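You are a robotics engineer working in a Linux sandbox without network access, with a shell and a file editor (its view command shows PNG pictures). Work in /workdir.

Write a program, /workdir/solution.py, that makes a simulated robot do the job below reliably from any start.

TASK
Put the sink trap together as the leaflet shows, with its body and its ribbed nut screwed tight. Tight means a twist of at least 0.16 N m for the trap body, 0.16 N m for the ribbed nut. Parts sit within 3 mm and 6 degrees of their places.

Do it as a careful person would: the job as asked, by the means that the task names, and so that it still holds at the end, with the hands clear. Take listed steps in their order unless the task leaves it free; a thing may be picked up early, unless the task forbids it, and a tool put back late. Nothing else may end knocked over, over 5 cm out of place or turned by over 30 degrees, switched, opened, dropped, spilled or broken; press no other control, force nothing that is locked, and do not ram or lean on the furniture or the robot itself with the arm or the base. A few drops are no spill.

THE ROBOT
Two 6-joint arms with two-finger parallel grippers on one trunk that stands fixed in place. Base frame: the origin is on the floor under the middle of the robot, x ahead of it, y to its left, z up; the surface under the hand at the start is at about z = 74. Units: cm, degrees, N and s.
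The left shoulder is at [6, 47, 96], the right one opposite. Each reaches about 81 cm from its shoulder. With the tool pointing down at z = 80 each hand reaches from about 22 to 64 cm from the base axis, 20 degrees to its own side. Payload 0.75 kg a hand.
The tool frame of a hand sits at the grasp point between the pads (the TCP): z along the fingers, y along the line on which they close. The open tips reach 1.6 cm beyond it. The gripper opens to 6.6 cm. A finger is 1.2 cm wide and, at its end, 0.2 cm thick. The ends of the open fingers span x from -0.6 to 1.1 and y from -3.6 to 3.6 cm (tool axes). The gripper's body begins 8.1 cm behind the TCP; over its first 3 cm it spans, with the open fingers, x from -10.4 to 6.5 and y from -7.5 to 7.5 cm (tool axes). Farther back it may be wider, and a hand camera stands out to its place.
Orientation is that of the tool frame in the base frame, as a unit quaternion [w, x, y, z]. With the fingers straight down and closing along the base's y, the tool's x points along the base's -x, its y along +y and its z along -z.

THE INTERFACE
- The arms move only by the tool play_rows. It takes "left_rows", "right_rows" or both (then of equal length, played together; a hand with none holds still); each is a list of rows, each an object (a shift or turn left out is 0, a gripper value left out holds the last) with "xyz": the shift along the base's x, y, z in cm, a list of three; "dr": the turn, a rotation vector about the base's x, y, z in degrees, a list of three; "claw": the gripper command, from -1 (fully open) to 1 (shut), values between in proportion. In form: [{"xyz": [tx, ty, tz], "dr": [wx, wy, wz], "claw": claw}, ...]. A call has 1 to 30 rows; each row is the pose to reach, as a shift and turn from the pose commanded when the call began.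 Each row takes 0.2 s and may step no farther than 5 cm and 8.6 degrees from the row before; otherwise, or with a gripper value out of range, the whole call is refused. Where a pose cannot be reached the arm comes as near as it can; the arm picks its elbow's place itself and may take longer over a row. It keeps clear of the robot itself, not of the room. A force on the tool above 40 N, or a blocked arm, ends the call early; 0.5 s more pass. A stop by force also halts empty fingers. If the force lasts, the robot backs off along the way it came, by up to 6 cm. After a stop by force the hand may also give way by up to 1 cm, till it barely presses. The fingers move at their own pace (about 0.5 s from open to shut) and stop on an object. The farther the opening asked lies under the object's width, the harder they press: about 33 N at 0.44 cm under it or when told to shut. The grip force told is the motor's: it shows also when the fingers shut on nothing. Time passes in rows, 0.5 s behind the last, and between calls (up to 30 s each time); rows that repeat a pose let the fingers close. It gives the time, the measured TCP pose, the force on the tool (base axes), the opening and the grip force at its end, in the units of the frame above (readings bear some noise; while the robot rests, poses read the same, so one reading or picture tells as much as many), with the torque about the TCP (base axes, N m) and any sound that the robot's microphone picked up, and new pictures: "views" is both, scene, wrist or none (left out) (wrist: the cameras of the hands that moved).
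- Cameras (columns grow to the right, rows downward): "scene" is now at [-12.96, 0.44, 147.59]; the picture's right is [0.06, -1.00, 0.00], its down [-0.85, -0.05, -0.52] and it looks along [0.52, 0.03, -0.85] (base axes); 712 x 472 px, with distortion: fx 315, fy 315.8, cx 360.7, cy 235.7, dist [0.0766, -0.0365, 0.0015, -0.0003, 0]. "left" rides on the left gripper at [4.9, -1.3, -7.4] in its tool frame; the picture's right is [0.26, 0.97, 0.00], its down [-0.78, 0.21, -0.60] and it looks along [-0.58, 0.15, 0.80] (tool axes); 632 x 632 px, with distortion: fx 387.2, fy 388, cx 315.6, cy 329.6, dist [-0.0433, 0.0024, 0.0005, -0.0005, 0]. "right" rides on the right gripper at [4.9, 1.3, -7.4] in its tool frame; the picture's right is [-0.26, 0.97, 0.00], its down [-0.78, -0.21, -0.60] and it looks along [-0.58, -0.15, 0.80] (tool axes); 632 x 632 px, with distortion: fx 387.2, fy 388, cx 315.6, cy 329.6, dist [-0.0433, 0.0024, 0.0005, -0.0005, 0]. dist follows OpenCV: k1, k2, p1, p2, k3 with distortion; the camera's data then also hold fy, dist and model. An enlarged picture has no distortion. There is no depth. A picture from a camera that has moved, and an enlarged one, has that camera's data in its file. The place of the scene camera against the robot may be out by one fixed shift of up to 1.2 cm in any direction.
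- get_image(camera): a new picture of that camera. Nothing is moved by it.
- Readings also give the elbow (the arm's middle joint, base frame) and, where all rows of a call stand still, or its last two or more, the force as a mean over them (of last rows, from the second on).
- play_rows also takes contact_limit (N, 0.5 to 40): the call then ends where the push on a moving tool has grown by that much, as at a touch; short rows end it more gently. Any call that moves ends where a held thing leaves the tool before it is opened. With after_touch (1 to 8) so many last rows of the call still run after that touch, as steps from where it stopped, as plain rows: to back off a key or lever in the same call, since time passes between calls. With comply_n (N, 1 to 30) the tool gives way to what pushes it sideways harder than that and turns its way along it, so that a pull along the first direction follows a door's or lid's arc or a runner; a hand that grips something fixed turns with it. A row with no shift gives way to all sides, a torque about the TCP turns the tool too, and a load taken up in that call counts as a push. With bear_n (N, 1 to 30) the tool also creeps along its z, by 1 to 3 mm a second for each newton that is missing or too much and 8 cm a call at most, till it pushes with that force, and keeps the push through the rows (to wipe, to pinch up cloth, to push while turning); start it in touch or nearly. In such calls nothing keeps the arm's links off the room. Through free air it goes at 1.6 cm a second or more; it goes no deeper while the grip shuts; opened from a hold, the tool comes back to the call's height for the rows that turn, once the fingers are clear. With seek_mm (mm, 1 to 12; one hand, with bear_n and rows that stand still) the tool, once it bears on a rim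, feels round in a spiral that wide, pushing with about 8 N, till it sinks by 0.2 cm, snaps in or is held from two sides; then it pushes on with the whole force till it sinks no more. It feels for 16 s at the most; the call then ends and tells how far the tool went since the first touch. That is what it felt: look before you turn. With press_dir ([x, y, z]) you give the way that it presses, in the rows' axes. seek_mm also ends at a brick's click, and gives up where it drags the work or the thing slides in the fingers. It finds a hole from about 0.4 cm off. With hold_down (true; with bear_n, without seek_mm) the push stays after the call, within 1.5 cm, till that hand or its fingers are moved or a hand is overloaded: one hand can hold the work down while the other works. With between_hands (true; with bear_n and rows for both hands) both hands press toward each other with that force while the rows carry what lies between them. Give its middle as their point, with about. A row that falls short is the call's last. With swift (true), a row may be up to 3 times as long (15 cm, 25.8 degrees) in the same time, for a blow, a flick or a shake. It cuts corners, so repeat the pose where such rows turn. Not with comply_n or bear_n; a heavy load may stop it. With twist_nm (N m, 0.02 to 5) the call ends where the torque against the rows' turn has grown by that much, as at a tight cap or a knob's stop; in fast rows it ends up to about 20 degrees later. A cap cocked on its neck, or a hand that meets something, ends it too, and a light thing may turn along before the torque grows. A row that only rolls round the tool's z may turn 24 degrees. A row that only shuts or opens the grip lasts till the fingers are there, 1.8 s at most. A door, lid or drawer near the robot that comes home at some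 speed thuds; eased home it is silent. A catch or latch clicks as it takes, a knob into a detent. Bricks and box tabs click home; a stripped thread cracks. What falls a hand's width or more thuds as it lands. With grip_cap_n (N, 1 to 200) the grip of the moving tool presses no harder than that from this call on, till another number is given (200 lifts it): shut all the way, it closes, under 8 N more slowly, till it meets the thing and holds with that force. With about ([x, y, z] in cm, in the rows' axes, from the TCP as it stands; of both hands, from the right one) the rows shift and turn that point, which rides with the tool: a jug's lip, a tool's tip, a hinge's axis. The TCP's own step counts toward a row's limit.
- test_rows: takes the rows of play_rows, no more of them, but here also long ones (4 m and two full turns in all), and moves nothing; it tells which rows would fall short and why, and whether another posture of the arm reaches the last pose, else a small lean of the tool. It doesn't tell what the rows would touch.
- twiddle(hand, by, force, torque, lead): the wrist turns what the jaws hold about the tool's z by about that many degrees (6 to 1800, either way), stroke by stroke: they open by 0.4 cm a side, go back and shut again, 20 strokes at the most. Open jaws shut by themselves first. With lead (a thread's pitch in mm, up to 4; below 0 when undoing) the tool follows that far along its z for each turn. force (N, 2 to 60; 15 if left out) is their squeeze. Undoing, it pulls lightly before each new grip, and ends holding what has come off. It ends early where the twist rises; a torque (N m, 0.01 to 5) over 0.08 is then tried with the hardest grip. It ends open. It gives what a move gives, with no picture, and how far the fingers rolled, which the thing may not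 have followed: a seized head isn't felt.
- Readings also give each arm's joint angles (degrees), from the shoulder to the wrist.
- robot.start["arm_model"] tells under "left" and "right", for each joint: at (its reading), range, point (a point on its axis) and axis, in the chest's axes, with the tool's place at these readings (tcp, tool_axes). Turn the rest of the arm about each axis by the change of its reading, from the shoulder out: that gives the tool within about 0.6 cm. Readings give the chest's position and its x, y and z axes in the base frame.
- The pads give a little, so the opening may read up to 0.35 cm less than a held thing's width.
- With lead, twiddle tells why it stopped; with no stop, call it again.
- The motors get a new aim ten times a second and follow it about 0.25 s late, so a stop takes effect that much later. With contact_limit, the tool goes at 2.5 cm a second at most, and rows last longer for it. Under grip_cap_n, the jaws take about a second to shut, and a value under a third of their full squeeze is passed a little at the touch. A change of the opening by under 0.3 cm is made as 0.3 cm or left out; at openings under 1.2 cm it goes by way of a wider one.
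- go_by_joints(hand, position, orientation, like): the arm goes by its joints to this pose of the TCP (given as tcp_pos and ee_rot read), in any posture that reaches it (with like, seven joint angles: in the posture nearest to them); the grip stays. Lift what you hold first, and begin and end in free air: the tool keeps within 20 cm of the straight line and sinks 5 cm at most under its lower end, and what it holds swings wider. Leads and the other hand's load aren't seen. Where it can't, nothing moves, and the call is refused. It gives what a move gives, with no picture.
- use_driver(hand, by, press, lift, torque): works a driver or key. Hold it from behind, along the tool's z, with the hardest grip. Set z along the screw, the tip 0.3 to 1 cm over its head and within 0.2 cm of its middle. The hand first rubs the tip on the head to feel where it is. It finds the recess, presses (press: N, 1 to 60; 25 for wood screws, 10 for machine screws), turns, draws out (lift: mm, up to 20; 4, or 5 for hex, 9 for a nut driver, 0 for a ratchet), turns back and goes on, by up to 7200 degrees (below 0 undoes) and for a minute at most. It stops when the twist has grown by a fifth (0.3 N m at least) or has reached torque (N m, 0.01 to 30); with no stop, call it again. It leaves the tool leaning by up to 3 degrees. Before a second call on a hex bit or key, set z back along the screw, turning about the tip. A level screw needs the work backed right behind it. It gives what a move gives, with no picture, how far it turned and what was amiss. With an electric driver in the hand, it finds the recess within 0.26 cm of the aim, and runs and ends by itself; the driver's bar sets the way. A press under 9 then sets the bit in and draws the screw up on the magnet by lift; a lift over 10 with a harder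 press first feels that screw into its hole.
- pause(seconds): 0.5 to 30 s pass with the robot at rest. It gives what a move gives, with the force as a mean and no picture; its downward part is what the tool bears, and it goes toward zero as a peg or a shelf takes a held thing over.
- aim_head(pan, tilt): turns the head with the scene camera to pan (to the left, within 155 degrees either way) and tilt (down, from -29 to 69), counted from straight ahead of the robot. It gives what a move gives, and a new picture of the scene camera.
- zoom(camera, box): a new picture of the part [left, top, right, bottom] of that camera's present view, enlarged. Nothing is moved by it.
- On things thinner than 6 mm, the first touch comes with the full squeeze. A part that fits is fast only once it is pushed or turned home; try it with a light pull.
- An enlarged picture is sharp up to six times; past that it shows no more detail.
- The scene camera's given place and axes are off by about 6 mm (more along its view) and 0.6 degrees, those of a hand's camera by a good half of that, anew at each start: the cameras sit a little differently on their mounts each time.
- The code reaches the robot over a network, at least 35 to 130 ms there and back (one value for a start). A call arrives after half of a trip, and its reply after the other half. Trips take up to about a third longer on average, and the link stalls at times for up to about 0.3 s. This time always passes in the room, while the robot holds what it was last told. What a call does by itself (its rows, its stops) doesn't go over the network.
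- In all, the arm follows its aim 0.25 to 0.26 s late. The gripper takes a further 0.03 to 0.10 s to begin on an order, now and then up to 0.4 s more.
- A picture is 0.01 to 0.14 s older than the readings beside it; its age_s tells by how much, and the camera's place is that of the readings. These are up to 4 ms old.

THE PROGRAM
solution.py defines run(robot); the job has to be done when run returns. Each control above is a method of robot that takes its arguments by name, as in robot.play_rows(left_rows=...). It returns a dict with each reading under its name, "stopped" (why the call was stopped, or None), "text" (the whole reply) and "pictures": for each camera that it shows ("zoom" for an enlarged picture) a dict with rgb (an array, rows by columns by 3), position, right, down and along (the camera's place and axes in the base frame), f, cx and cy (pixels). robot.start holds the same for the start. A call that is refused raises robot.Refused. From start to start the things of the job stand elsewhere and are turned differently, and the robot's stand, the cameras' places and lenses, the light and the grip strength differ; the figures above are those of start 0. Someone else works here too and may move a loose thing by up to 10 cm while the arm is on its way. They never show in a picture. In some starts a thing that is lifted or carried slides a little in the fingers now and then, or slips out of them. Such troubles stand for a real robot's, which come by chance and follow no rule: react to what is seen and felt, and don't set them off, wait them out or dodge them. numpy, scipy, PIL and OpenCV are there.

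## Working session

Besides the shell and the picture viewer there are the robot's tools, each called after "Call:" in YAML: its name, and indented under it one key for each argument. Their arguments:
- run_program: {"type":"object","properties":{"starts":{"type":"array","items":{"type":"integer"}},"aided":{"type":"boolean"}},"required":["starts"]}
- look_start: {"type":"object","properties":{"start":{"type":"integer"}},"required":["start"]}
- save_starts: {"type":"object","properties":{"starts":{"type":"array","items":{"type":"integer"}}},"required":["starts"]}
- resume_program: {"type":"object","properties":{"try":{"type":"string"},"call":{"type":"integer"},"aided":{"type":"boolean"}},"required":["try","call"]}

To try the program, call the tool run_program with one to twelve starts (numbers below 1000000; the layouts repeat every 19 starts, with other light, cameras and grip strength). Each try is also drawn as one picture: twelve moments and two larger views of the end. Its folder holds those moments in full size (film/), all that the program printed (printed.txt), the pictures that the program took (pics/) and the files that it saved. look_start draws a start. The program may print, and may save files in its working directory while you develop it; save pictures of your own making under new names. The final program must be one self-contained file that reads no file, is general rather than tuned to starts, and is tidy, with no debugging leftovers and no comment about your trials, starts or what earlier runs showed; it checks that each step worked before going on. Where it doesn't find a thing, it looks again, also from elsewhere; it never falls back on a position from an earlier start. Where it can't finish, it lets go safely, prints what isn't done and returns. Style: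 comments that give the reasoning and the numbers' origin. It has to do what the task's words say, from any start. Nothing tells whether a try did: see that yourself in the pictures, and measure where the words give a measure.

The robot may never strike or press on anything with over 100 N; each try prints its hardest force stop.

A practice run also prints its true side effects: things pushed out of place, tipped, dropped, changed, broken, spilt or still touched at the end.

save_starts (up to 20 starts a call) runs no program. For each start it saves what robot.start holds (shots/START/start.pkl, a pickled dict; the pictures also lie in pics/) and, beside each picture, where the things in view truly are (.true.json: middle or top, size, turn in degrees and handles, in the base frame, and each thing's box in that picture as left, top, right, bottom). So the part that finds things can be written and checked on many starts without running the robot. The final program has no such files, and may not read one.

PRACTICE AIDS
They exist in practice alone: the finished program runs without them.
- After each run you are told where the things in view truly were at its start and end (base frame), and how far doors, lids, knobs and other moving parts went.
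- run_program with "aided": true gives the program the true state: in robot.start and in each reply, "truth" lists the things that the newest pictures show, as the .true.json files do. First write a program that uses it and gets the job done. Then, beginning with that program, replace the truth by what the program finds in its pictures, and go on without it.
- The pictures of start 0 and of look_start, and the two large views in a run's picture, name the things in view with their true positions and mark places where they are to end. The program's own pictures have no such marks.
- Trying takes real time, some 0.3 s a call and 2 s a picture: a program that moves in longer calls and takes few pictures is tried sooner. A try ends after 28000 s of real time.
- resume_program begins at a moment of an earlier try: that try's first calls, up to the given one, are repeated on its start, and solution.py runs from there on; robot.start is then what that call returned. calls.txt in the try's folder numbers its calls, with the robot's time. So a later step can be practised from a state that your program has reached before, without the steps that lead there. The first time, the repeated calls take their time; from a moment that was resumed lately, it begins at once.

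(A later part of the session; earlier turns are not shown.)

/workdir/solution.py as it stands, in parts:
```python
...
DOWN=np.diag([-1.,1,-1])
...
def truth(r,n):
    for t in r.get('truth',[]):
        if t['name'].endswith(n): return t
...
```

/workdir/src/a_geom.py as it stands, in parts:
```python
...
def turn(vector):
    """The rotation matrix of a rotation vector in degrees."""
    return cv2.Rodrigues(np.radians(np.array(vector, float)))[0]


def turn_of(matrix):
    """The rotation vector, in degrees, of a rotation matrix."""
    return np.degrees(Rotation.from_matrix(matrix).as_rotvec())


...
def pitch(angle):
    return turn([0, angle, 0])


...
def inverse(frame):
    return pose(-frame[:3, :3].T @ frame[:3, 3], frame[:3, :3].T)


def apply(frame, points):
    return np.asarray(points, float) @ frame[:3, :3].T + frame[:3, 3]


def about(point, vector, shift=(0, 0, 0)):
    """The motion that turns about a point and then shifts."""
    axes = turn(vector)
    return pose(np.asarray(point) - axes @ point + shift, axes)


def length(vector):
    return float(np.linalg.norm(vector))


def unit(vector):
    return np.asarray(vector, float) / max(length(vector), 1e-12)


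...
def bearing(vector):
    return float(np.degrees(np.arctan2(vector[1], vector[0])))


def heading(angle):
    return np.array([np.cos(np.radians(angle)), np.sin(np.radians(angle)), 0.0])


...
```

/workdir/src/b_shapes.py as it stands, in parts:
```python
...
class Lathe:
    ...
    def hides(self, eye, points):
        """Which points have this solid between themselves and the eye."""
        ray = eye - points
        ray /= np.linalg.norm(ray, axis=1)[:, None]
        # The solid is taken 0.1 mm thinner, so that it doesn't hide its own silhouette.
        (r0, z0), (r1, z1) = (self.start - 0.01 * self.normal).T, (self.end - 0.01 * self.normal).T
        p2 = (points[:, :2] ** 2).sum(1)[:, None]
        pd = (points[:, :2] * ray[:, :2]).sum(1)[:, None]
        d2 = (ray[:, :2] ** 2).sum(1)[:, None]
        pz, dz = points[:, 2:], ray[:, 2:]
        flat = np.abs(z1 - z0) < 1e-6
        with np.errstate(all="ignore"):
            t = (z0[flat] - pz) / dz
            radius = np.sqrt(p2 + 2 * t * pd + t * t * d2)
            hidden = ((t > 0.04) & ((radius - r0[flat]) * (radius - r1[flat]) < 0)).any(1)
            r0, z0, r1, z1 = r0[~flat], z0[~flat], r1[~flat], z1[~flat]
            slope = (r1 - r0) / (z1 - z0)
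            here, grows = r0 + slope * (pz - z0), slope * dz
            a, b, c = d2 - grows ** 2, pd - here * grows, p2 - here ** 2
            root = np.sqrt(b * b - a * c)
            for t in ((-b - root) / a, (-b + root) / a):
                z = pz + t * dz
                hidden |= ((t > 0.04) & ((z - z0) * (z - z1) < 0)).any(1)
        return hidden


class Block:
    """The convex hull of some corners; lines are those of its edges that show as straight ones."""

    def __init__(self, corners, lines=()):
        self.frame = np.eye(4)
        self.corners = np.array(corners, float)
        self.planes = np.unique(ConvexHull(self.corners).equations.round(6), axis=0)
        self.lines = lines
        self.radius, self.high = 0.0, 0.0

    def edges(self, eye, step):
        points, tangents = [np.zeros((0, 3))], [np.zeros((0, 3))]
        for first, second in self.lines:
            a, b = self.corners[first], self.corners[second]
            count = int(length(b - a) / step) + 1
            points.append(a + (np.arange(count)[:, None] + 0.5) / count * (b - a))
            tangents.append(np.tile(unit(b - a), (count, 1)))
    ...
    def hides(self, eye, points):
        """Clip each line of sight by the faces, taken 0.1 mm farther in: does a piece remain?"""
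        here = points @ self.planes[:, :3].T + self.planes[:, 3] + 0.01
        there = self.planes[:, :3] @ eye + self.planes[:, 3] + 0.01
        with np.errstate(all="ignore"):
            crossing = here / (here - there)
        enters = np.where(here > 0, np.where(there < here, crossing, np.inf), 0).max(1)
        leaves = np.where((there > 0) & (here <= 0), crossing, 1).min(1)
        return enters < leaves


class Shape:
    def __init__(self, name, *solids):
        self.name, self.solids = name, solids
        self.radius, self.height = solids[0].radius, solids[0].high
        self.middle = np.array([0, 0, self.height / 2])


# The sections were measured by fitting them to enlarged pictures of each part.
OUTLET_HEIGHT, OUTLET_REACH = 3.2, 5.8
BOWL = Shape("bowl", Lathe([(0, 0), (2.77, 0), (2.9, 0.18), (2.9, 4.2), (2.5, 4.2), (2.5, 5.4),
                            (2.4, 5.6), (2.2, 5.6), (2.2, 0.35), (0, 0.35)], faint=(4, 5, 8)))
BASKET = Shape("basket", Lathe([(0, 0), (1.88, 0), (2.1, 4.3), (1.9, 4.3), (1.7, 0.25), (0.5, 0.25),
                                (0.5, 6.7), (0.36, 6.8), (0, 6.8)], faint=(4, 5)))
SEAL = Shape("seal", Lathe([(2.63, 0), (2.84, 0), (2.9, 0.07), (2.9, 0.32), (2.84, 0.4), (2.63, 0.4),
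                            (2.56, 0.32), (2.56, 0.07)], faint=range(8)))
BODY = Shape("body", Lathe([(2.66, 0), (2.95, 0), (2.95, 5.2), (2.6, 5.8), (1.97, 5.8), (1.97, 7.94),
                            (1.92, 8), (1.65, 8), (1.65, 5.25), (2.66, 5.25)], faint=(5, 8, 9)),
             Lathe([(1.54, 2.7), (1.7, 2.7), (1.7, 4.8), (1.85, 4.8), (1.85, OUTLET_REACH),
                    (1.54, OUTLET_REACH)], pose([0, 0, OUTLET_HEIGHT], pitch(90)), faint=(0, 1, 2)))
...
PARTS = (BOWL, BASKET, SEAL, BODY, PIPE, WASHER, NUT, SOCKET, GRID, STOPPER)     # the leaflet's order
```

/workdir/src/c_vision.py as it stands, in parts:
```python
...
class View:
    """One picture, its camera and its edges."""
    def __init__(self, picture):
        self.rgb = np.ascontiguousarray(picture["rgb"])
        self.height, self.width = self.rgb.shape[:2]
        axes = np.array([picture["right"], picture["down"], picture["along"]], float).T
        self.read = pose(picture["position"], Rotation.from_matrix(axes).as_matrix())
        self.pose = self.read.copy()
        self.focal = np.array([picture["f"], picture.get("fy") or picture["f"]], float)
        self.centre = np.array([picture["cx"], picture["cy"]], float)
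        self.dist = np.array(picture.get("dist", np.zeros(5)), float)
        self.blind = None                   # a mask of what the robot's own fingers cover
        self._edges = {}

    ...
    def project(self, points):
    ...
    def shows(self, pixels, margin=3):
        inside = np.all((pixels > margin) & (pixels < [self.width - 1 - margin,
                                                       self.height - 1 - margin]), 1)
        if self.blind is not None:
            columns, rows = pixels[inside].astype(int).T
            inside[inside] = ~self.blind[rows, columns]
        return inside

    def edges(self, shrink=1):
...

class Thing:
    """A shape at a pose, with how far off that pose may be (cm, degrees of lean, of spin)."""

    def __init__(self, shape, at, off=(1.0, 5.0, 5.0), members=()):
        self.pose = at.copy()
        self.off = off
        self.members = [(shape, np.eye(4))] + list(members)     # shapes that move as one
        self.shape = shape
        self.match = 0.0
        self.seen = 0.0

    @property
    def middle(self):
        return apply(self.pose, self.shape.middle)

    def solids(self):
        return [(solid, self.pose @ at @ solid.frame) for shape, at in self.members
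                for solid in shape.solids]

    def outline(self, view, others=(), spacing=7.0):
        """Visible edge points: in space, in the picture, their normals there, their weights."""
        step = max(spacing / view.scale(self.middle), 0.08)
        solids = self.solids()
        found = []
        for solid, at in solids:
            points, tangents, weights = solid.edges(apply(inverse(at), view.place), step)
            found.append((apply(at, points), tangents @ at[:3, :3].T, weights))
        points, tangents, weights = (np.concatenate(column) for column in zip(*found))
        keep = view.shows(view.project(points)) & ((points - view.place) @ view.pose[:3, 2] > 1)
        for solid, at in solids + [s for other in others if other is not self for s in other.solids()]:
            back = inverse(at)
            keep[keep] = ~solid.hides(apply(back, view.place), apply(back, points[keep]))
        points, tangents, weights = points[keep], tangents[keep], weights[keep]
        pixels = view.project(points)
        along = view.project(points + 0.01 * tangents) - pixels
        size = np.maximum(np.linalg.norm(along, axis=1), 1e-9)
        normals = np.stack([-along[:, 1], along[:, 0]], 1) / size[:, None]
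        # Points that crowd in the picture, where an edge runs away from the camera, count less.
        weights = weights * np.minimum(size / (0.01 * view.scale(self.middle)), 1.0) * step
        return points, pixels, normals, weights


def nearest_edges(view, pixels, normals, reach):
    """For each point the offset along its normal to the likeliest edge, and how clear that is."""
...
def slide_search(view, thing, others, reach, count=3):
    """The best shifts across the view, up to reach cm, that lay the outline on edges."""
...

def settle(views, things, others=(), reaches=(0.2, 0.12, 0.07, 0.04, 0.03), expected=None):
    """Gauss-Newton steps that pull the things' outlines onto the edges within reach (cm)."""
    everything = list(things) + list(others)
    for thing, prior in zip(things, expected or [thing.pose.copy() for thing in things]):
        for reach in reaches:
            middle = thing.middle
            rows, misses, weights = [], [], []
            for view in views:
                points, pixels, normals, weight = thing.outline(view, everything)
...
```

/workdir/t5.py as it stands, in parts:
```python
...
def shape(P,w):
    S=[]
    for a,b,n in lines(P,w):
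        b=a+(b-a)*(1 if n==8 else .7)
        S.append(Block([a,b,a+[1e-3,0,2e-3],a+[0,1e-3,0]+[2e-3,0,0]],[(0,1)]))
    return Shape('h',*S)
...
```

```bash
cd /workdir && python3 - <<'EOF'
s=open('src/b_shapes.py').read()
s=s.replace('''        return hidden


class Block''','''        return hidden

    def distance(self, points):
        """From each point to the surface."""
        flat = np.stack([np.hypot(points[:, 0], points[:, 1]), points[:, 2]], 1)[:, None] - self.start
        along = self.end - self.start
        share = np.clip((flat * along).sum(2) / (along ** 2).sum(1), 0, 1)
        return np.linalg.norm(flat - share[..., None] * along, axis=2).min(1)

    def skin(self):
        """Points about 1 cm apart on the surface."""
        points = []
        for a, b in zip(self.start, self.end):
            for r, z in np.linspace(a, b, int(length(b - a)) + 1, endpoint=False):
                points += [r * heading(angle) + z * UP for angle in np.arange(0, 360, 360 / int(6 * r + 1))]
        return np.array(points)


class Block''')
s=s.replace('''        self.planes = np.unique(ConvexHull(self.corners).equations.round(6), axis=0)
        self.lines = lines
        self.radius, self.high = 0.0, 0.0
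''','''        self.hull = ConvexHull(self.corners)
        self.planes = np.unique(self.hull.equations.round(6), axis=0)
        self.lines = lines
        self.radius, self.high = 0.0, 0.0
''')
s=s.replace('''        return enters < leaves

''','''        return enters < leaves

    def distance(self, points):
        return (points @ self.planes[:, :3].T + self.planes[:, 3]).max(1)

    def skin(self):
        points = []
        for a, b, c in self.corners[self.hull.simplices]:
            count = int(max(length(b - a), length(c - a), length(c - b)) / 1.5) + 1
            points += [a + (i * (b - a) + j * (c - a)) / count
                       for i in range(count + 1) for j in range(count + 1 - i)]
        points = np.array(points)
        kept = np.unique(np.round(points / 1.2), axis=0, return_index=True)[1]
        return np.r_[self.corners, points[kept]]


def box(xs, ys, zs):
    return Block([(x, y, z) for x in xs for y in ys for z in zs])

''')
s=s.replace('''        self.middle = np.array([0, 0, self.height / 2])
''','''        self.middle = np.array([0, 0, self.height / 2])
        self.skin = np.concatenate([apply(solid.frame, solid.skin()) for solid in solids])
        self.size = np.linalg.norm(self.skin - self.middle, axis=1).max()
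''')
s+='''

def finger(side):
    """A finger in the tool frame with the hand shut, as fitted to the hand cameras' pictures."""
    blade = [(0.9, 0, 1.45), (-0.07, 0, 1.45), (0.9, 0.2, 1.45), (-0.07, 0.2, 1.45),
             (-2.37, 0.63, -5), (2.22, 0.63, -5), (2.22, 2.95, -5), (-2.37, 2.95, -5)]
    knuckle = [(x, y, z) for y in (0.63, 3.3) for x, z in
               ((1.8, -3.9), (2.85, -5), (2.8, -5.8), (2.2, -8.1), (-2.4, -8.1), (-2.4, -5))]
    return Shape("finger", Block(np.multiply(blade, [1, side, 1]), lines=((0, 1), (1, 4), (2, 6))),
                 Block(np.multiply(knuckle, [1, side, 1])))


FINGERS = {side: finger(side) for side in (-1, 1)}
# The rail, the camera in use, the housing opposite it, and the motor up to the wrist.
PALM = Shape("palm", box((-3, 3), (-7.5, 7.5), (-11, -7.5)), box((3, 6.5), (-3, 3), (-11, -7)),
             box((-12, -3), (-3, 3), (-14, -8.1)), box((-4, 4), (-4.5, 4.5), (-22, -11)))
WIDEST = 6.6


def fingers_at(width):
    return [(FINGERS[side], pose([0, side * width / 2, 0])) for side in (-1, 1)]
'''
open('src/b_shapes.py','w').write(s)

s=open('src/c_vision.py').read()
s=s.replace('''        self.blind = None                   # a mask of what the robot's own fingers cover
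''','')
s=s.replace('''        inside = np.all((pixels > margin) & (pixels < [self.width - 1 - margin,
                                                       self.height - 1 - margin]), 1)
        if self.blind is not None:
            columns, rows = pixels[inside].astype(int).T
            inside[inside] = ~self.blind[rows, columns]
        return inside
''','''        return np.all((pixels > margin) & (pixels < np.array([self.width, self.height]) - 1 - margin), 1)
''')
a=s.index('class Thing:'); b=s.index('    def outline(self')
s=s[:a]+'''class Thing:
    """Shapes that move as one, at a pose."""

    def __init__(self, members, at):
        self.members = members
        self.shape = members[0][0]
        self.pose = at.copy()
        self.match = self.seen = 0.0        # the share of its visible outline on edges; its length
        self.evidence = None                # the normal equations of the last fit

    @property
    def middle(self):
        return apply(self.pose, self.shape.middle)

    def solids(self):
        return [(solid, self.pose @ at @ solid.frame) for shape, at in self.members
                for solid in shape.solids]

    def motion_to(self, other):
        """The shift of its middle and the turn that would bring it to another pose."""
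        return np.r_[apply(other, self.shape.middle) - self.middle,
                     turn_of(other[:3, :3] @ self.pose[:3, :3].T)]

    def may_hide(self, eye, other):
        """Do the balls round the two overlap as seen from eye?"""
        sights = [thing.middle - eye for thing in (self, other)]
        spans = [np.arcsin(min(1.0, max(shape.size + length(at[:3, 3]) for shape, at in thing.members)
                               / length(sight))) for thing, sight in zip((self, other), sights)]
        return max(spans) > 1.5 or np.arccos(np.clip(unit(sights[0]) @ unit(sights[1]), -1, 1)) < sum(spans)

'''+s[b:]
s=s.replace('''[s for other in others if other is not self for s in other.solids()]:''','''[s for other in others for s in other.solids()]:''')
a=s.index('def settle(')
s=s[:a]+'''def settle(view, thing, others, expected, doubt, reaches=(0.2, 0.12, 0.07, 0.04, 0.03)):
    """Gauss-Newton steps that pull the outline onto the edges within reach (cm), against a spring
    toward the expected pose that is as soft as the doubt (a covariance) about it."""
    stiffness = np.linalg.inv(doubt)
    thing.match = thing.seen = 0.0
    for reach in reaches:
        middle = thing.middle
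        points, pixels, normals, weights = thing.outline(view, others)
        if len(points) < 8:
            return
        scale = view.scale(middle)
        misses, merits = nearest_edges(view, pixels, normals, max(reach * scale, 1.0))
        slope = np.stack([((view.project(points + 0.01 * axis) - pixels) * normals).sum(1)
                          for axis in np.eye(3)], 1) / 0.01
        # An edge is good to about 0.1 mm plus half a pixel, anew along each cm of outline.
        noise = 0.01 * scale + 0.5
        rows, misses = np.c_[slope, np.radians(np.cross(points - middle, slope))] / noise, misses / noise
        robust = weights * merits
        for width in (4.0, 2.0, 1.2, 1.2):
            normal, pull = rows.T @ (rows * robust[:, None]), rows.T @ (robust * misses)
            step = np.linalg.solve(normal + stiffness, pull + stiffness @ thing.motion_to(expected))
            robust = weights * merits / (1 + ((misses - rows @ step) / (width * max(1, reach / 0.05))) ** 2)
        thing.pose = about(middle, step[3:], step[:3]) @ thing.pose
        thing.evidence = normal, pull - normal @ step
    _, pixels, normals, weights = thing.outline(view, others)
    if len(pixels) >= 8:
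        thing.seen = weights.sum()
        thing.match = weights @ nearest_edges(view, pixels, normals, 0.02 * scale + 0.7)[1] / thing.seen


def locate(view, thing, others, doubt):
    """Find a thing near its pose: slide it over the view at a few distances, settle the best."""
    expected = thing.pose
    sight = unit(thing.middle - view.place)
    across = np.eye(3) - np.outer(sight, sight)
    reach = 2 * np.sqrt(np.linalg.eigvalsh(across @ doubt[:3, :3] @ across)[-1])
    depth = np.sqrt(sight @ doubt[:3, :3] @ sight)
    others = [other for other in others if other.may_hide(view.place, thing)]
    found = []
    for share in (0, -1, 1) if depth > 0.02 * length(thing.middle - view.place) else (0,):
        thing.pose = pose(sight * depth * share * 0.7) @ expected
        found += [(merit, move @ thing.pose) for merit, move in slide_search(view, thing, others, reach)]
    found.sort(key=lambda entry: -entry[0])
    best = (0.0, 0.0, expected, None)
    for start in [start for merit, start in found[:3] if merit > 0.7 * found[0][0]] + [expected]:
        thing.pose = start
        settle(view, thing, others, expected, doubt)
        if thing.match > best[0]:
            best = (thing.match, thing.seen, thing.pose, thing.evidence)
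    thing.match, thing.seen, thing.pose, thing.evidence = best
'''
open('src/c_vision.py','w').write(s)
EOF
cat > src/d_belief.py <<'EOF'


# ------------------------------------------------------------------------------------------
# Knowing: one Kalman filter holds the errors of the arms and cameras and the parts' poses.
# ------------------------------------------------------------------------------------------
class Belief:
    """The joint covariance of items that have six numbers each and can be nudged."""

    def __init__(self):
        self.items = []
        self.cov = np.zeros((0, 0))

    def add(self, item, spread):
        item.slot = slice(len(self.cov), len(self.cov) + 6)
        self.items.append(item)
        self.cov = np.pad(self.cov, (0, 6))
        self.loosen(item, spread)
        return item

    def loosen(self, item, spread):
        self.cov[item.slot, item.slot] += np.diag(np.square(spread) * np.ones(6))

    def forget(self, item, spread):
        self.cov[item.slot] = self.cov[:, item.slot] = 0
        self.loosen(item, spread)

    def nudge(self, change):
        for item in self.items:
            item.nudge(change[item.slot])


class Angles:
    """One number for each joint of an arm."""

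    def __init__(self, value=0.0):
        self.value = np.full(6, value)

    def nudge(self, change):
        self.value = self.value + change


class Frame:
    """A pose in the base frame or, with a carrier, in that arm's tool frame.  Its six numbers
    are a shift along these axes and a turn about the pivot."""

    def __init__(self, local, pivot=(0, 0, 0), carrier=None):
        self.local, self.pivot, self.carrier = local, pivot, carrier

    @property
    def pose(self):
        return self.carrier.pose @ self.local if self.carrier else self.local

    def nudge(self, change):
        self.local = about(apply(self.local, self.pivot), change[3:], change[:3]) @ self.local

    def slope(self, point, size):
        """How a point that rides on this frame shifts and turns with each number of the belief."""
        result = self.carrier.slope(point, size) if self.carrier else np.zeros((6, size))
        axes = self.carrier.pose[:3, :3] if self.carrier else np.eye(3)
        lever = point - apply(self.pose, self.pivot)
        result[:, self.slot] = np.block([[axes, np.radians(np.cross(axes.T, lever)).T],
                                         [np.zeros((3, 3)), axes]])
        return result


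class Camera(Frame):
    def __init__(self, name, picture, carrier=None):
        self.name, self.wide = name, View(picture)
        self.given = inverse(carrier.read_pose) @ self.wide.read if carrier else self.wide.read
        super().__init__(self.given, carrier=carrier)

    def place(self, view):
        """Put a view from this camera where the camera is believed to be."""
        read = self.carrier.read_pose @ self.given if self.carrier else self.given
        view.pose = self.pose @ inverse(read) @ view.read


class Part(Frame):
    def __init__(self, shape, members=None, carrier=None):
        super().__init__(np.eye(4), shape.middle, carrier)
        self.shape, self.members = shape, members or [(shape, np.eye(4))]
        self.found = False          # whether its pose is known at all
        self.fitted = False         # whether it is in its place in the trap

    def thing(self):
        return Thing(self.members, self.pose)
EOF
cat > src/e_arm.py <<'EOF'


# ------------------------------------------------------------------------------------------
# Moving.  The joints are waist, shoulder, elbow, forearm roll, wrist pitch and tool roll.
# ------------------------------------------------------------------------------------------
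UPPER_ARM, FOREARM, HAND, CRANK = 30.59, 30.0, 19.97, 11.23     # from the robot's arm_model
# A moving joint trails its command by this much (half the gap between the two ways of coming).
FRICTION = np.array([0.22, 1.2, 0.38, 0.26, 0.38, 0.22])
# Inside the joints' ranges, and clear of the stretched elbow and the straight wrist.
LOWEST = np.array([-170, -95, 24, -168, 12, -172])
HIGHEST = np.array([170, 66, 170, 168, 120, 172])


class Arm:
    """One arm.  Its poses and angles are the true ones as far as they are known, not the read."""

    def __init__(self, robot, side, belief):
        self.robot, self.side, self.belief = robot, side, belief
        self.sign = 1 if side == "left" else -1
        self.shoulder = np.array(robot.start["chest position"]) + [6, 47 * self.sign, 0]
        # A link is off its motor's reading by a fixed offset, by the gear's slack on the side
        # that it last came from, and by a rest that is new after each move.
        self.offset = belief.add(Angles(), [1.0, 1.5, 1.5, 2.5, 2.5, 2.5])
        self.slack = belief.add(Angles(0.2), 0.12)
        self.rest = belief.add(Angles(), 0.3)
        self.way = np.zeros(6)              # each joint's last direction, from -1 to 1
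        self.note(robot.start)
        self.rebase()
        self.opening = WIDEST               # as last commanded
        self.load = None                    # the part that it holds

    def note(self, reply):
        def reading(name):
            return reply[f"{self.side}_{name}"]
        w, x, y, z = reading("ee_rot")
        self.read_pose = pose(reading("tcp_pos"), Rotation.from_quat([x, y, z, w]).as_matrix())
        self.read = self.solve(self.read_pose)
        self.force = np.array(reply.get(f"{self.side}_mean force", reading("force")), float)
        self.torque = np.array(reading("torque"), float)
        self.width = reading("gripper_width")
        self.stopped = reply.get("stopped")

    def chain(self, angles):
        """The tool's pose, and each joint's axis and a point on it."""
        waist = yaw(angles[0])
        fore = waist @ pitch(angles[1] + angles[2])
        rolled = fore @ yaw(angles[3])
        tool = rolled @ pitch(angles[4]) @ yaw(angles[5])
        elbow = self.shoulder + UPPER_ARM * (waist @ pitch(angles[1] + CRANK))[:, 2]
        wrist = elbow + FOREARM * fore[:, 2]
        return (pose(wrist + HAND * tool[:, 2], tool),
                np.array([UP, waist[:, 1], waist[:, 1], fore[:, 2], rolled[:, 1], tool[:, 2]]),
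                np.array([self.shoulder, self.shoulder, elbow, wrist, wrist, wrist]))

    def tool(self, angles):
        return self.chain(angles)[0]

    def solve(self, tool):
        """The angles for a pose of the tool, elbow up; out of reach, those of the stretched arm."""
        to_wrist = tool[:3, 3] - HAND * tool[:3, 2] - self.shoulder
        bend = np.arccos(min((to_wrist @ to_wrist - UPPER_ARM ** 2 - FOREARM ** 2)
                             / (2 * UPPER_ARM * FOREARM), 1.0))
        waist = bearing(to_wrist)
        shoulder = np.degrees(np.arctan2(length(to_wrist[:2]), to_wrist[2]) - np.arctan2(
            FOREARM * np.sin(bend), UPPER_ARM + FOREARM * np.cos(bend))) - CRANK
        elbow = np.degrees(bend) + CRANK
        rest = (yaw(waist) @ pitch(shoulder + elbow)).T @ tool[:3, :3]
        return np.r_[waist, shoulder, elbow, np.degrees([np.arctan2(rest[1, 2], rest[0, 2]),
                                                         np.arccos(np.clip(rest[2, 2], -1, 1)),
                                                         np.arctan2(rest[2, 1], -rest[2, 0])])]

    def freedom(self, angles):
        """How many degrees the angles are from the nearest limit."""
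        read = angles - self.offset.value
        return min((read - LOWEST).min(), (HIGHEST - read).min())

    @property
    def angles(self):
        return self.read + self.offset.value - self.slack.value * self.way + self.rest.value

    @property
    def pose(self):
        return self.tool(self.angles)

    def slope(self, point, size):
        _, axes, origins = self.chain(self.angles)
        joints = np.r_[np.radians(np.cross(axes, point - origins)).T, axes.T]
        result = np.zeros((6, size))
        result[:, self.offset.slot] = result[:, self.rest.slot] = joints
        result[:, self.slack.slot] = -joints * self.way
        return result

    def rebase(self):
        """Take it that the arm rests freely, so that its command is just the friction ahead."""
        self.command = self.read + FRICTION * self.way

    @property
    def goal(self):
        """The angles that the present command stands for."""
        return self.command + self.offset.value + self.rest.value - (FRICTION + self.slack.value) * self.way

    def play(self, rows, **options):
        self.note(self.robot.play_rows(**{f"{self.side}_rows": rows}, **options))

    def follow(self, path, hold=2, free=True, **options):
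        """Go through a list of angles.  Where a joint turns back, its command leaps over the
        friction and the slack, so that the link itself keeps to the path.  With free=False the
        arm may be pressing on something, and the next move goes on from this one's command."""
        before, last, commands = self.read, self.goal, [self.command]
        for angles in path:
            self.way = np.clip(self.way + (angles - last) / 0.12, -1, 1)
            last = angles
            command = angles - self.offset.value + (FRICTION + self.slack.value) * self.way
            step = inverse(self.tool(commands[-1])) @ self.tool(command)
            count = int(max(length(step[:3, 3]) / 4.5, length(turn_of(step[:3, :3])) / 8)) + 1
            commands += list(np.linspace(commands[-1], command, count + 1)[1:])
        commands += commands[-1:] * hold        # the arm creeps on for some tenths of a second
        for first in range(0, len(commands) - 1, 30):
            start, *poses = [self.tool(command) for command in commands[first:first + 31]]
            self.play([{"xyz": (at[:3, 3] - start[:3, 3]).tolist(),
                        "dr": turn_of(at[:3, :3] @ start[:3, :3].T).tolist()} for at in poses], **options)
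            if self.stopped:
                self.way[:] = 0
                break
        self.command = commands[-1]
        if free or self.stopped:
            self.rebase()
        self.rest.value = np.zeros(6)
        self.belief.forget(self.rest, 0.04 + 0.25 * (1 - np.abs(self.way)))
        # The offsets change a little with posture.
        self.belief.loosen(self.offset, 0.01 * np.sqrt(np.abs(self.read - before)[:3].sum()))
        return not self.stopped

    def by_joints(self, start, end):
        """A path that turns all joints evenly, starting and ending gently."""
        far = length(self.tool(end)[:3, 3] - self.tool(start)[:3, 3])
        count = int(max(far / 2.2, np.abs(end - start).max() / 4.5)) + 2
        return [start + (end - start) * (1 - np.cos(np.pi * i / count)) / 2 for i in range(1, count + 1)]

    def straight(self, start, end, step=0.8):
        """A path on which the tool goes in a straight line between two poses."""
        shift, vector = end[:3, 3] - start[:3, 3], turn_of(end[:3, :3] @ start[:3, :3].T)
        count = int(max(length(shift) / step, length(vector) / 4)) + 1
        return [self.solve(about(start[:3, 3], vector * i / count, shift * i / count) @ start)
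                for i in range(1, count + 1)]

    def run_up(self, tool, onward=-UP):
        """The end of a path that arrives with every joint already going the way that it will go
        when the tool moves onward.  Friction and slack then lie the same way each time."""
        end = self.solve(tool)
        way = np.where(self.solve(pose(onward) @ tool) - end < -0.05, -1, 1)
        return [end - way * np.array([0.45, 0.6, 0.6, 0.6, 0.6, 0.6]) * share
                for share in (1, 1, 0.8, 0.6, 0.4, 0.2, 0)]

    def open_to(self, width, **options):
        self.opening = width
        self.play([{"claw": float(np.clip(1 - 2 * width / WIDEST, -1, 1))}] * 3, **options)
EOF
cat > src/f_world.py <<'EOF'


# ------------------------------------------------------------------------------------------
# The workplace: where things are, from the pictures.
# ------------------------------------------------------------------------------------------
TABLE, BOARD = 74.0, 74.8       # the board is 8 mm thick
STANDING = (1.0, 1.0, 0.02, 0.1, 0.1, 0.0)      # how well a part on the board is known at first


class World:
    def __init__(self, robot):
        self.robot, self.belief = robot, Belief()
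        self.arms = [Arm(robot, side, self.belief) for side in ("left", "right")]
        for arm in self.arms:
            # The task gives the mounts' errors: some 3 mm and 0.3 degrees.
            arm.camera = self.belief.add(Camera(arm.side, robot.start["pictures"][arm.side], arm),
                                         [0.3, 0.3, 0.4, 0.3, 0.3, 0.3])
            arm.fingers = self.belief.add(Part(FINGERS[1], fingers_at(WIDEST), arm), 0.0)
        picture = robot.aim_head(pan=0, tilt=50)["pictures"]["scene"]
        self.scene = self.belief.add(Camera("scene", picture), [1.0, 1.0, 1.0, 0.7, 0.7, 0.7])
        self.parts = {shape: self.belief.add(Part(shape), 0.0) for shape in PARTS}

    def other(self, arm):
        return self.arms[1 - self.arms.index(arm)]

    def picture(self, camera, points=None):
        """A new view from a camera: all of it, or enlarged round some points."""
        wide = camera.wide
        if points is None:
            view = View(self.robot.get_image(camera=camera.name)["pictures"][camera.name])
        else:
            wide.pose = camera.pose
            pixels, size = wide.project(points), np.array([wide.width, wide.height])
            low, high = np.clip(pixels.min(0), 0, size), np.clip(pixels.max(0), 0, size)
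            half = size * np.clip(((high - low) / size).max(), 1 / 6, 1) / 2
            middle = np.clip((low + high) / 2, half, size - half)
            frame = np.r_[middle - half, middle + half].astype(int).tolist()
            view = View(self.robot.zoom(camera=camera.name, box=frame)["pictures"]["zoom"])
        view.camera = camera
        camera.place(view)
        return view

    def in_the_way(self, camera, part):
        """All that may hide a part from a camera."""
        things = [other.thing() for other in self.parts.values() if other.found and other is not part]
        for arm in self.arms:
            if part is not arm.fingers:
                things.append(Thing(fingers_at(arm.width), arm.pose))
            if camera is not arm.camera:
                things.append(Thing([(PALM, np.eye(4))], arm.pose))
        return things

    def doubt(self, camera, part):
        """How the part's pose against the camera hangs on the belief, and its covariance."""
        middle, size = apply(part.pose, part.pivot), len(self.belief.cov)
        slope = part.slope(middle, size) - camera.slope(middle, size)
        return slope, slope @ self.belief.cov @ slope.T

    def measure(self, view, part, least=0.5):
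        """Look for a part in a view near where it is believed to be, and learn from the fit."""
        camera = view.camera
        camera.place(view)
        thing = part.thing()
        sight = thing.middle - view.place
        # What the edges' noise doesn't cover: the models' sizes tell the distance to 0.5 %.
        floor = np.diag(np.square([0.01] * 3 + [0.3] * 3))
        floor[:3, :3] += 0.005 ** 2 * np.outer(sight, sight)
        locate(view, thing, self.in_the_way(camera, part), 2.5 * self.doubt(camera, part)[1] + 9 * floor)
        part.match, part.surprise = thing.match, 0.0
        if thing.match < least or thing.seen < 6:
            return False
        normal, pull = thing.evidence
        normal = normal + 1e-6 * np.eye(6)
        fit, total = inverse(view.pose) @ thing.pose, np.zeros(len(self.belief.cov))
        for _ in range(3):      # the first errors are several degrees, so the update is iterated
            camera.place(view)
            slope, doubt = self.doubt(camera, part)
            evidence = pull + normal @ (part.thing().motion_to(view.pose @ fit) + slope @ total)
            blend = np.linalg.inv(np.eye(6) + normal @ (doubt + floor))
            part.surprise = np.linalg.solve(normal, evidence) @ blend @ evidence
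            if part.surprise > 40 and not total.any():      # chance gives some 6, hardly ever 25
                return False
            gain = self.belief.cov @ slope.T @ blend
            self.belief.nudge(gain @ evidence - total)
            total = gain @ evidence
        cov = self.belief.cov - gain @ normal @ slope @ self.belief.cov
        self.belief.cov = (cov + cov.T) / 2
        return True
EOF
cat > build.py <<'EOF'
import sys,glob
# python3 build.py [devfile]  -> solution.py
src=''.join(open(f).read() for f in sorted(glob.glob('/workdir/src/*.py')))
for f in sys.argv[1:]: src+='\n\n'+open(f).read()
open('/workdir/solution.py','w').write(src)
compile(src,'solution.py','exec'); print(len(src.split('\n')),'lines')
EOF
cat > rec.py <<'EOF'
# ---- dev only: recorder / replayer
import pickle, os, time as _time
np.set_printoptions(precision=2,suppress=True,linewidth=220)
class Rec:
    def __init__(s,robot):
        s.r=robot; s.start=robot.start; s.Refused=robot.Refused; s.log=[]; s.truth={}; s.n=0; s.keep('start',{},robot.start)
    def keep(s,name,kw,r):
        c=dict(r); c['pictures']={k:{a:b for a,b in p.items() if a!='rgb'} for k,p in r.get('pictures',{}).items()}
        s.log.append((name,kw,c))
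        for t in r.get('truth') or []: s.truth[t['name'].split()[-1]]=dict(t,n=s.n)
    def __getattr__(s,name):
        def call(**kw):
            s.n+=1; r=getattr(s.r,name)(**kw); s.keep(name,kw,r); return r
        return call
    def save(s): pickle.dump(s.log,open('log.pkl','wb'))
def truepose(t):
    c=np.array(t['centre'])
    if not t['name'].endswith('body') or t['tilt']<45: return pose([c[0],c[1],t['foot_top_z'][0]])
    A=yaw(t['yaw'])@turn([90,0,0])@yaw(-11)
    return pose(c-A@[1.43,0,4],A)
EOF
cat > p1.py <<'EOF'
def run(robot):
    robot=Rec(robot)
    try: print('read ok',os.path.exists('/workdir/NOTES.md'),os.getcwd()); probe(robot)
    finally: robot.save()
def probe(robot):
    W=World(robot)
    for a in W.arms:
        a.follow(a.by_joints(a.goal,a.solve(pose([30,36*a.sign,105],DOWN))))
    v=W.picture(W.scene); T=robot.truth; c=np.array(T['board']['centre'])
    for y in (-33,-11,11,33):
        W.picture(W.scene,np.array([[c[0]+dx,c[1]+y+dy,z] for dx in(-19,19) for dy in(-13,13) for z in (74,80)]))
    for s,p in W.parts.items():
        if s.name in T: p.local=truepose(T[s.name]); p.found=True; W.belief.forget(p,[.05,.05,.02,.1,.1,.1] if s is not BODY else [.15]*3+[2]*3)
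    for a in W.arms:
        for k,(x,y,z,al,ya) in enumerate(((38,22,92,15,-35),(42,8,90,30,-50),(44,25,87,0,30),(36,0,98,30,-55),(48,18,88,30,0),(40,12,88,0,-120))):
            x+=(c[0]-43)*.4
            tool=pose([x,y*a.sign,z],yaw(ya*a.sign)@pitch(-al)@DOWN); ru=a.run_up(tool)
            if a.freedom(ru[-1])<0: continue
            a.follow(a.by_joints(a.goal,ru[0])+ru); e=a.pose[:3,3]-tool[:3,3]
            ru=a.run_up(tool); a.follow(ru); e2=a.pose[:3,3]-tool[:3,3]
            v=W.picture(a.camera); out=[]
            if k==0: W.measure(v,a.fingers); out.append(f'fing {a.fingers.match:.2f}')
            ps=sorted([p for p in W.parts.values() if p.found and v.shows(v.project(apply(p.pose,p.pivot)),25)[0]],key=lambda p:length(apply(p.pose,p.pivot)-v.place))
            for p in ps:
                ok=W.measure(v,p); out.append(f'{p.shape.name[:3]}{"+" if ok else "-"}{p.match:.2f}/{p.surprise:.0f}')
            print(a.side[0],k,e,e2,*out,file=open('out.txt','a'))
        print(a.side,a.offset.value,a.slack.value,file=open('out.txt','a'))
        a.follow(a.by_joints(a.goal,a.solve(pose([30,36*a.sign,105],DOWN))))
EOF
python3 build.py rec.py p1.py && python3 -c "
exec(open('solution.py').read()); print([(s.name,len(s.skin)) for s in PARTS+(PALM,FINGERS[1])])
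import pickle; st=pickle.load(open('shots/0/start.pkl','rb')); print([k for k in st])"
```

```text
884 lines
[('bowl', 320), ('basket', 199), ('seal', 136), ('body', 497), ('pipe', 180), ('washer', 90), ('nut', 119), ('socket', 203), ('grid', 175), ('stopper', 70), ('palm', 800), ('finger', 121)]
['stopped', 'text', 'time_s', 'left_tcp_pos', 'left_ee_rot', 'left_force', 'left_torque', 'left_gripper_width', 'left_grasp_force', 'left_joint angles', 'left_elbow', 'right_tcp_pos', 'right_ee_rot', 'right_force', 'right_torque', 'right_gripper_width', 'right_grasp_force', 'right_joint angles', 'right_elbow', 'chest position', 'chest axes', 'head pan, tilt', 'pictures', 'arm_model']
```

Call:
run_program:
  starts: [19,20]
  aided: true

```text
start 19: the program ran to its end; ended at 127 s after 48 calls; force stops 0; side effects: none; picture: runs/010_start19/film.png
truly, at the start (base frame, cm): dirt basket middle [37.0, 23.5, 78.2], turned -110.0 degrees; trap seal middle [29.5, 11.5, 75.8], turned -90.0 degrees; inlet pipe middle [50.6, 2.9, 79.0], turned 33.0 degrees; pipe washer middle [29.5, -18.5, 75.9], turned -90.0 degrees; waste socket middle [49.8, -4.6, 76.8], turned 69.0 degrees; waste grid middle [39.1, -20.7, 75.7], turned 122.0 degrees; waste stopper middle [40.8, -41.9, 76.4], turned 60.0 degrees; trap body middle [37.2, 7.7, 77.4], turned -85.0 degrees; ribbed nut middle [48.6, -31.0, 75.9], turned 177.0 degrees; trap bowl middle [42.0, -3.5, 77.6], turned -90.0 degrees; prep board middle [38.0, -3.5, 74.8], turned -90.0 degrees; leaflet middle [67.9, 5.2, 87.3], turned -92.0 degrees
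truly, at the end (base frame, cm): dirt basket middle [37.0, 23.5, 78.2], turned -110.0 degrees; trap seal middle [29.5, 11.5, 75.8], turned -90.0 degrees; inlet pipe middle [50.6, 2.9, 79.0], turned 33.0 degrees; pipe washer middle [29.5, -18.5, 75.9], turned -90.0 degrees; waste socket middle [49.8, -4.6, 76.8], turned 69.0 degrees; waste grid middle [39.1, -20.7, 75.7], turned 122.0 degrees; waste stopper middle [40.8, -41.9, 76.4], turned 60.0 degrees; trap body middle [37.2, 7.7, 77.4], turned -85.0 degrees; ribbed nut middle [48.6, -31.0, 75.9], turned 177.0 degrees
read ok True /workdir/runs/010_start19

start 20: the program ran to its end; ended at 127 s after 48 calls; force stops 0; side effects: none; picture: runs/010_start20/film.png
truly, at the start (base frame, cm): dirt basket middle [45.5, 9.1, 78.2], turned 125.0 degrees; trap seal middle [29.5, 16.5, 75.8], turned -90.0 degrees; inlet pipe middle [51.0, 40.2, 79.0], turned 58.0 degrees; pipe washer middle [29.5, -13.5, 75.9], turned -90.0 degrees; waste socket middle [52.3, -27.9, 76.8], turned -42.0 degrees; waste grid middle [30.1, 0.6, 75.7], turned -37.0 degrees; waste stopper middle [30.3, -20.6, 76.4], turned 95.0 degrees; trap body middle [49.1, 17.2, 77.4], turned 6.0 degrees; ribbed nut middle [28.4, -29.5, 75.9], turned 14.0 degrees; trap bowl middle [42.0, 1.5, 77.6], turned -90.0 degrees; prep board middle [38.0, 1.5, 74.8], turned -90.0 degrees; leaflet middle [68.3, 0.1, 87.3], turned -98.0 degrees
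truly, at the end (base frame, cm): dirt basket middle [45.5, 9.1, 78.2], turned 125.0 degrees; trap seal middle [29.5, 16.5, 75.8], turned -90.0 degrees; inlet pipe middle [51.0, 40.2, 79.0], turned 58.0 degrees; pipe washer middle [29.5, -13.5, 75.9], turned -90.0 degrees; waste socket middle [52.3, -27.9, 76.8], turned -42.0 degrees; waste grid middle [30.1, 0.6, 75.7], turned -37.0 degrees; waste stopper middle [30.3, -20.6, 76.4], turned 95.0 degrees; trap body middle [49.1, 17.2, 77.4], turned 6.0 degrees; ribbed nut middle [28.4, -29.5, 75.9], turned 14.0 degrees
read ok True /workdir/runs/010_start20
```

```bash
cd /workdir && cat runs/010*/out.txt; ls runs/010_start19/pics/*.png | tr '\n' ' ' | sed 's#runs/010_start19/pics/##g'
```

```text
l 0 [-0.07  0.26 -0.84] [ 0.13 -0.13 -0.03] fing 0.99 bas+0.69/0 bod+0.71/0 pip+0.62/6 bow-0.48/0 soc-0.00/0
l 1 [-0.09  0.01 -0.45] [ 0.02 -0.02  0.06] pip+0.61/3 bow+0.76/2 soc+0.64/1 gri+0.54/7 nut-0.00/0
l 2 [-0.05  0.12  0.34] [-0.04  0.09 -0.12] bas+0.80/4
l 3 [ 0.36 -0.22 -0.44] [-0.07 -0.09  0.03] bow+0.76/3 pip+0.60/5 soc+0.61/0 was+0.85/2 gri+0.53/9 nut+0.76/1 sto-0.00/0
l 4 [-0.39  0.21  0.09] [ 0.15 -0.04  0.19]
l 5 [ 0.03  0.05 -0.06] [-0.02 -0.1   0.03] bod+0.73/3 sea+0.92/2 bow+0.64/2 soc-0.90/0 was+0.62/3 gri+0.57/10 nut-0.00/0 sto+0.57/8
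left [ 0.4   0.39  0.14 -0.08 -0.15  0.99] [0.2  0.2  0.2  0.12 0.2  0.04]
r 0 [ 0.02 -0.07 -0.68] [-0.07 -0.07 -0.02] fing 0.98 gri+0.70/8 nut+0.75/2 bow-0.00/0 soc+0.65/10 pip+0.68/6
r 1 [-0.17  0.21 -0.41] [ 0.06 -0.09  0.03] bow+0.85/2 soc+0.65/1 pip+0.69/7 bod+0.59/1
r 2 [-0.06  0.08  0.29] [ 0.04 -0.04 -0.01] gri+0.82/11 nut+0.77/6 sto-0.00/0
r 3 [ 0.26  0.01 -0.53] [ 0.04 -0.09  0.06] bod+0.67/3 soc+0.63/4 pip+0.61/4 bas+0.62/12
r 4 [-0.15  0.01  0.35] [-0.05 -0.03 -0.1 ] nut+0.75/6
r 5 [-0.16  0.08 -0.02] [ 0.15 -0.06  0.12] was+0.88/5 bow+0.84/2 soc+0.70/3 pip-0.76/0 bod+0.58/1 sea+0.58/5 bas+0.69/7
right [ 1.53  1.32 -1.2  -4.7   1.21  1.48] [0.18 0.19 0.21 0.04 0.2  0.03]
l 0 [ 0.03  0.27 -0.93] [-0.02 -0.07  0.09] fing 0.96 bod+0.57/1 bas+0.65/10 bow+0.79/1
l 1 [-0.02  0.01 -0.45] [-0.06 -0.   -0.07] bas+0.64/5 bow+0.78/5 soc-0.30/0
l 2 [0.03 0.01 0.4 ] [-0.11  0.04 -0.08] bod+0.73/6 pip+0.75/28
l 3 [ 0.28 -0.12 -0.42] [ 0.02 -0.01  0.04] bow+0.76/2 was+0.90/6 sto+0.71/9 nut+0.78/7 soc+0.54/3
l 4 [-0.19  0.24  0.21] [-0.07 -0.11 -0.07] bod+0.73/1
l 5 [0.09 0.05 0.12] [-0.03 -0.02  0.02] bas+0.68/2 sea+0.93/5 bow+0.76/1 gri+0.63/11 was+0.62/1 sto+0.63/10 soc-0.00/0 nut+0.74/2
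left [ 1.26  0.31 -0.27 -2.34  1.61  1.66] [ 0.18  0.2   0.2  -0.06  0.2   0.02]
r 0 [-0.06 -0.09 -0.77] [0.07 0.05 0.06] fing 0.99 soc+0.56/1 bow+0.52/1 bas-0.00/0
r 1 [-0.2  -0.03 -0.47] [0.12 0.03 0.04] bow+0.75/1 bas+0.52/4 bod-0.31/0 pip-0.00/0
r 2 [-0.13  0.07  0.3 ] [ 0.02  0.02 -0.02] soc+0.60/2
r 3 [ 0.32  0.   -0.48] [-0.02  0.03  0.02] bow+0.76/1 bas+0.58/11 sea+0.65/2 bod+0.57/2 pip+0.60/13
r 4 [-0.23 -0.17  0.25] [-0.    0.01 -0.02] soc+0.59/3
r 5 [-0.02  0.07  0.05] [ 0.   -0.07 -0.02] sto+0.83/3 was+0.76/4 bow+0.69/8 gri+0.64/32 bas-0.00/0 bod-0.00/0 sea+0.52/3 pip-0.00/0
right [-0.26  0.2   0.62  0.9  -0.56  1.13] [0.2  0.2  0.2  0.04 0.2  0.07]
000_left.png 000_right.png 000_scene.png 001_scene.png 005_scene.png 006_zoom.png 007_zoom.png 008_zoom.png 009_zoom.png 013_left.png 017_left.png 021_left.png 025_left.png 029_left.png 035_left.png 041_right.png 045_right.png 049_right.png 053_right.png 057_right.png 062_right.png 
```

```bash
cd /workdir && cat > p2.py <<'EOF'
def run(robot):
    robot=Rec(robot); W=World(robot); a=W.arms[0]; rng=np.random.default_rng(0); f=open('out.txt','w')
    np.set_printoptions(precision=3)
    base=pose([36,3,92],yaw(-55)@pitch(-30)@DOWN)
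    ru=a.run_up(base); a.follow(a.by_joints(a.goal,ru[0])+ru); a.follow(a.run_up(base))
    for back,n,hold in ((.6,5,2),(1.2,5,2),(.6,14,2),(.6,5,8),(.6,2,2),(1.2,2,5)):
        E=[];P=[]
        for k in range(8):
            tool=pose(rng.uniform(-.15,.15,3))@base; end=a.solve(tool); way=np.array([1,1,1,1,-1,1])
            a.follow([end-way*back*s for s in [1]+list(np.linspace(1,0,n+1))],hold=hold)
            E.append(a.angles-end); P.append((a.pose[:3,3]-tool[:3,3])@yaw(-55))
        print(back,n,hold,'joint rms',np.sqrt(np.mean(np.square(E[1:]),0)),'tcp rms',np.sqrt(np.mean(np.square(P[1:]),0)),file=f)
    for step in (.04,.1):
        a.follow(a.run_up(base)); q0=a.angles; g=a.goal
        for k in range(14):
            g=g+way*step; a.follow([g],hold=0,free=False); print(step,(a.angles-q0)*way,file=f)
    q0=a.angles
    for k in range(3): a.note(robot.pause(seconds=2)); print('pause',(a.angles-q0)*way,file=f)
    for k in range(8):
        tool=pose(rng.uniform(-.15,.15,3))@base; a.follow(a.run_up(tool)); p0=a.pose
        out=[]
        for d in (.4,.8,1.6):
            a.follow(a.straight(a.tool(a.goal),pose([0,0,-d])@p0,.15),free=False); out.append((a.pose[:3,3]-p0[:3,3])@yaw(-55)+[0,0,d])
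        a.rebase(); print('desc',*out,a.force,file=f)
EOF
python3 build.py rec.py p2.py
```

```text
880 lines
```

Call:
run_program:
  starts: [21]
  aided: true

```text
start 21: the program ran to its end; ended at 242 s after 116 calls; force stops 0; side effects: none; picture: runs/011_start21/film.png
truly, at the start (base frame, cm): dirt basket middle [39.8, 22.8, 78.2], turned 151.0 degrees; trap seal middle [34.5, 6.5, 75.8], turned -90.0 degrees; inlet pipe middle [56.2, -3.0, 79.0], turned -78.0 degrees; pipe washer middle [34.5, -23.5, 75.9], turned -90.0 degrees; waste socket middle [42.4, -47.5, 76.8], turned -65.0 degrees; waste grid middle [55.4, -38.7, 75.7], turned 102.0 degrees; waste stopper middle [35.2, -14.9, 76.4], turned -168.0 degrees; trap body middle [56.4, 21.6, 77.4], turned -147.0 degrees; ribbed nut middle [43.8, -38.8, 75.9], turned 164.0 degrees; trap bowl middle [47.0, -8.5, 77.6], turned -90.0 degrees; prep board middle [43.0, -8.5, 74.8], turned -90.0 degrees; leaflet middle [70.8, -16.8, 87.3], turned -91.0 degrees
truly, at the end (base frame, cm): dirt basket middle [39.8, 22.8, 78.2], turned 151.0 degrees; trap seal middle [34.5, 6.5, 75.8], turned -90.0 degrees; inlet pipe middle [56.2, -3.0, 79.0], turned -78.0 degrees; pipe washer middle [34.5, -23.5, 75.9], turned -90.0 degrees; waste socket middle [42.4, -47.5, 76.8], turned -65.0 degrees; waste grid middle [55.4, -38.7, 75.7], turned 102.0 degrees; waste stopper middle [35.2, -14.9, 76.4], turned -168.0 degrees; trap body middle [56.4, 21.6, 77.4], turned -147.0 degrees; ribbed nut middle [43.8, -38.8, 75.9], turned 164.0 degrees; trap bowl middle [47.0, -8.5, 77.6], turned -90.0 degrees; prep board middle [43.0, -8.5, 74.8], turned -90.0 degrees; leaflet middle [70.8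, -16.8, 87.3], turned -91.0 degrees
```

```bash
cd /workdir && cat runs/011*/out.txt
```

```text
0.6 5 2 joint rms [0.104 0.214 0.276 0.194 0.25  0.286] tcp rms [0.107 0.09  0.14 ]
1.2 5 2 joint rms [0.149 0.174 0.302 0.501 0.18  0.412] tcp rms [0.096 0.139 0.064]
0.6 14 2 joint rms [0.068 0.143 0.261 0.173 0.212 0.182] tcp rms [0.088 0.054 0.143]
0.6 5 8 joint rms [0.134 0.132 0.246 0.222 0.428 0.293] tcp rms [0.039 0.145 0.122]
0.6 2 2 joint rms [0.338 0.335 0.6   0.553 0.515 0.884] tcp rms [0.172 0.223 0.147]
1.2 2 5 joint rms [0.142 0.286 0.521 0.436 0.214 0.434] tcp rms [0.196 0.076 0.082]
0.04 [-0.027  0.09  -0.143  0.62  -0.293 -0.234]
0.04 [ 0.012  0.131 -0.159  0.491 -0.365 -0.108]
0.04 [ 0.016  0.082  0.046  0.492 -0.208 -0.107]
0.04 [ 0.049  0.079  0.117  0.639 -0.193 -0.174]
0.04 [ 0.134  0.127  0.165  0.494 -0.219 -0.046]
0.04 [ 0.215  0.137  0.255  0.425 -0.117  0.081]
0.04 [ 0.255  0.224  0.295  0.499 -0.029  0.228]
0.04 [ 0.261  0.236  0.414  0.664  0.186 -0.042]
0.04 [ 0.261  0.27   0.445  0.666  0.251 -0.045]
0.04 [ 0.33   0.235  0.505  0.78   0.224 -0.053]
0.04 [0.456 0.257 0.668 0.476 0.491 0.332]
0.04 [0.458 0.262 0.955 0.54  0.594 0.337]
0.04 [0.452 0.314 0.881 0.626 0.422 0.273]
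0.04 [0.459 0.318 0.918 0.621 0.463 0.283]
0.1 [ 0.205  0.012  0.068 -0.006  0.031  0.208]
0.1 [ 0.456  0.055  0.233 -0.218  0.244  0.599]
0.1 [0.46  0.201 0.226 0.356 0.171 0.479]
0.1 [0.493 0.252 0.183 0.255 0.057 0.526]
0.1 [0.508 0.251 0.687 0.342 0.408 0.473]
0.1 [0.664 0.296 0.715 0.304 0.583 0.652]
0.1 [0.811 0.453 0.689 0.562 0.45  0.728]
0.1 [0.936 0.419 0.922 0.369 0.555 0.982]
0.1 [1.056 0.554 0.947 0.664 0.663 1.425]
0.1 [1.157 0.587 0.99  0.419 0.659 1.853]
0.1 [1.329 0.847 0.94  0.248 0.587 2.191]
0.1 [1.426 0.967 1.044 0.313 0.925 2.132]
0.1 [1.443 1.051 1.053 0.721 0.865 2.131]
0.1 [1.494 1.189 1.222 0.8   0.998 2.066]
pause [ 0.044  0.01   0.185 -0.12   0.099  0.124]
pause [ 0.081  0.056  0.24  -0.146  0.201  0.176]
pause [ 0.116  0.105  0.277 -0.265  0.188  0.293]
desc [-0.074  0.067  0.139] [0.04  0.087 0.039] [-0.136  0.107 -0.193] [-0.09 -0.66  3.37]
desc [0.021 0.097 0.13 ] [0.039 0.172 0.169] [-0.047  0.165  0.088] [ 0.84 -1.86  4.11]
desc [-0.07   0.003  0.059] [-0.07   0.103  0.079] [-0.089  0.122 -0.113] [ 0.54 -0.99  3.07]
desc [-0.018  0.026  0.17 ] [0.034 0.028 0.239] [-0.116  0.017  0.238] [ 1.37 -1.39  4.01]
desc [-0.019  0.04   0.05 ] [-0.093  0.07   0.059] [-0.075  0.124 -0.123] [ 1.15 -2.3   3.58]
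desc [-0.115  0.181  0.029] [-0.182  0.206  0.168] [-0.241  0.254 -0.003] [ 0.99 -1.21  3.83]
desc [ 0.104  0.076 -0.02 ] [ 0.038  0.101 -0.001] [ 0.08   0.101 -0.092] [ 0.77 -1.71  4.07]
desc [-0.027  0.132 -0.051] [-0.024  0.133 -0.121] [-0.188  0.155 -0.063] [ 1.44 -1.67  3.79]
```

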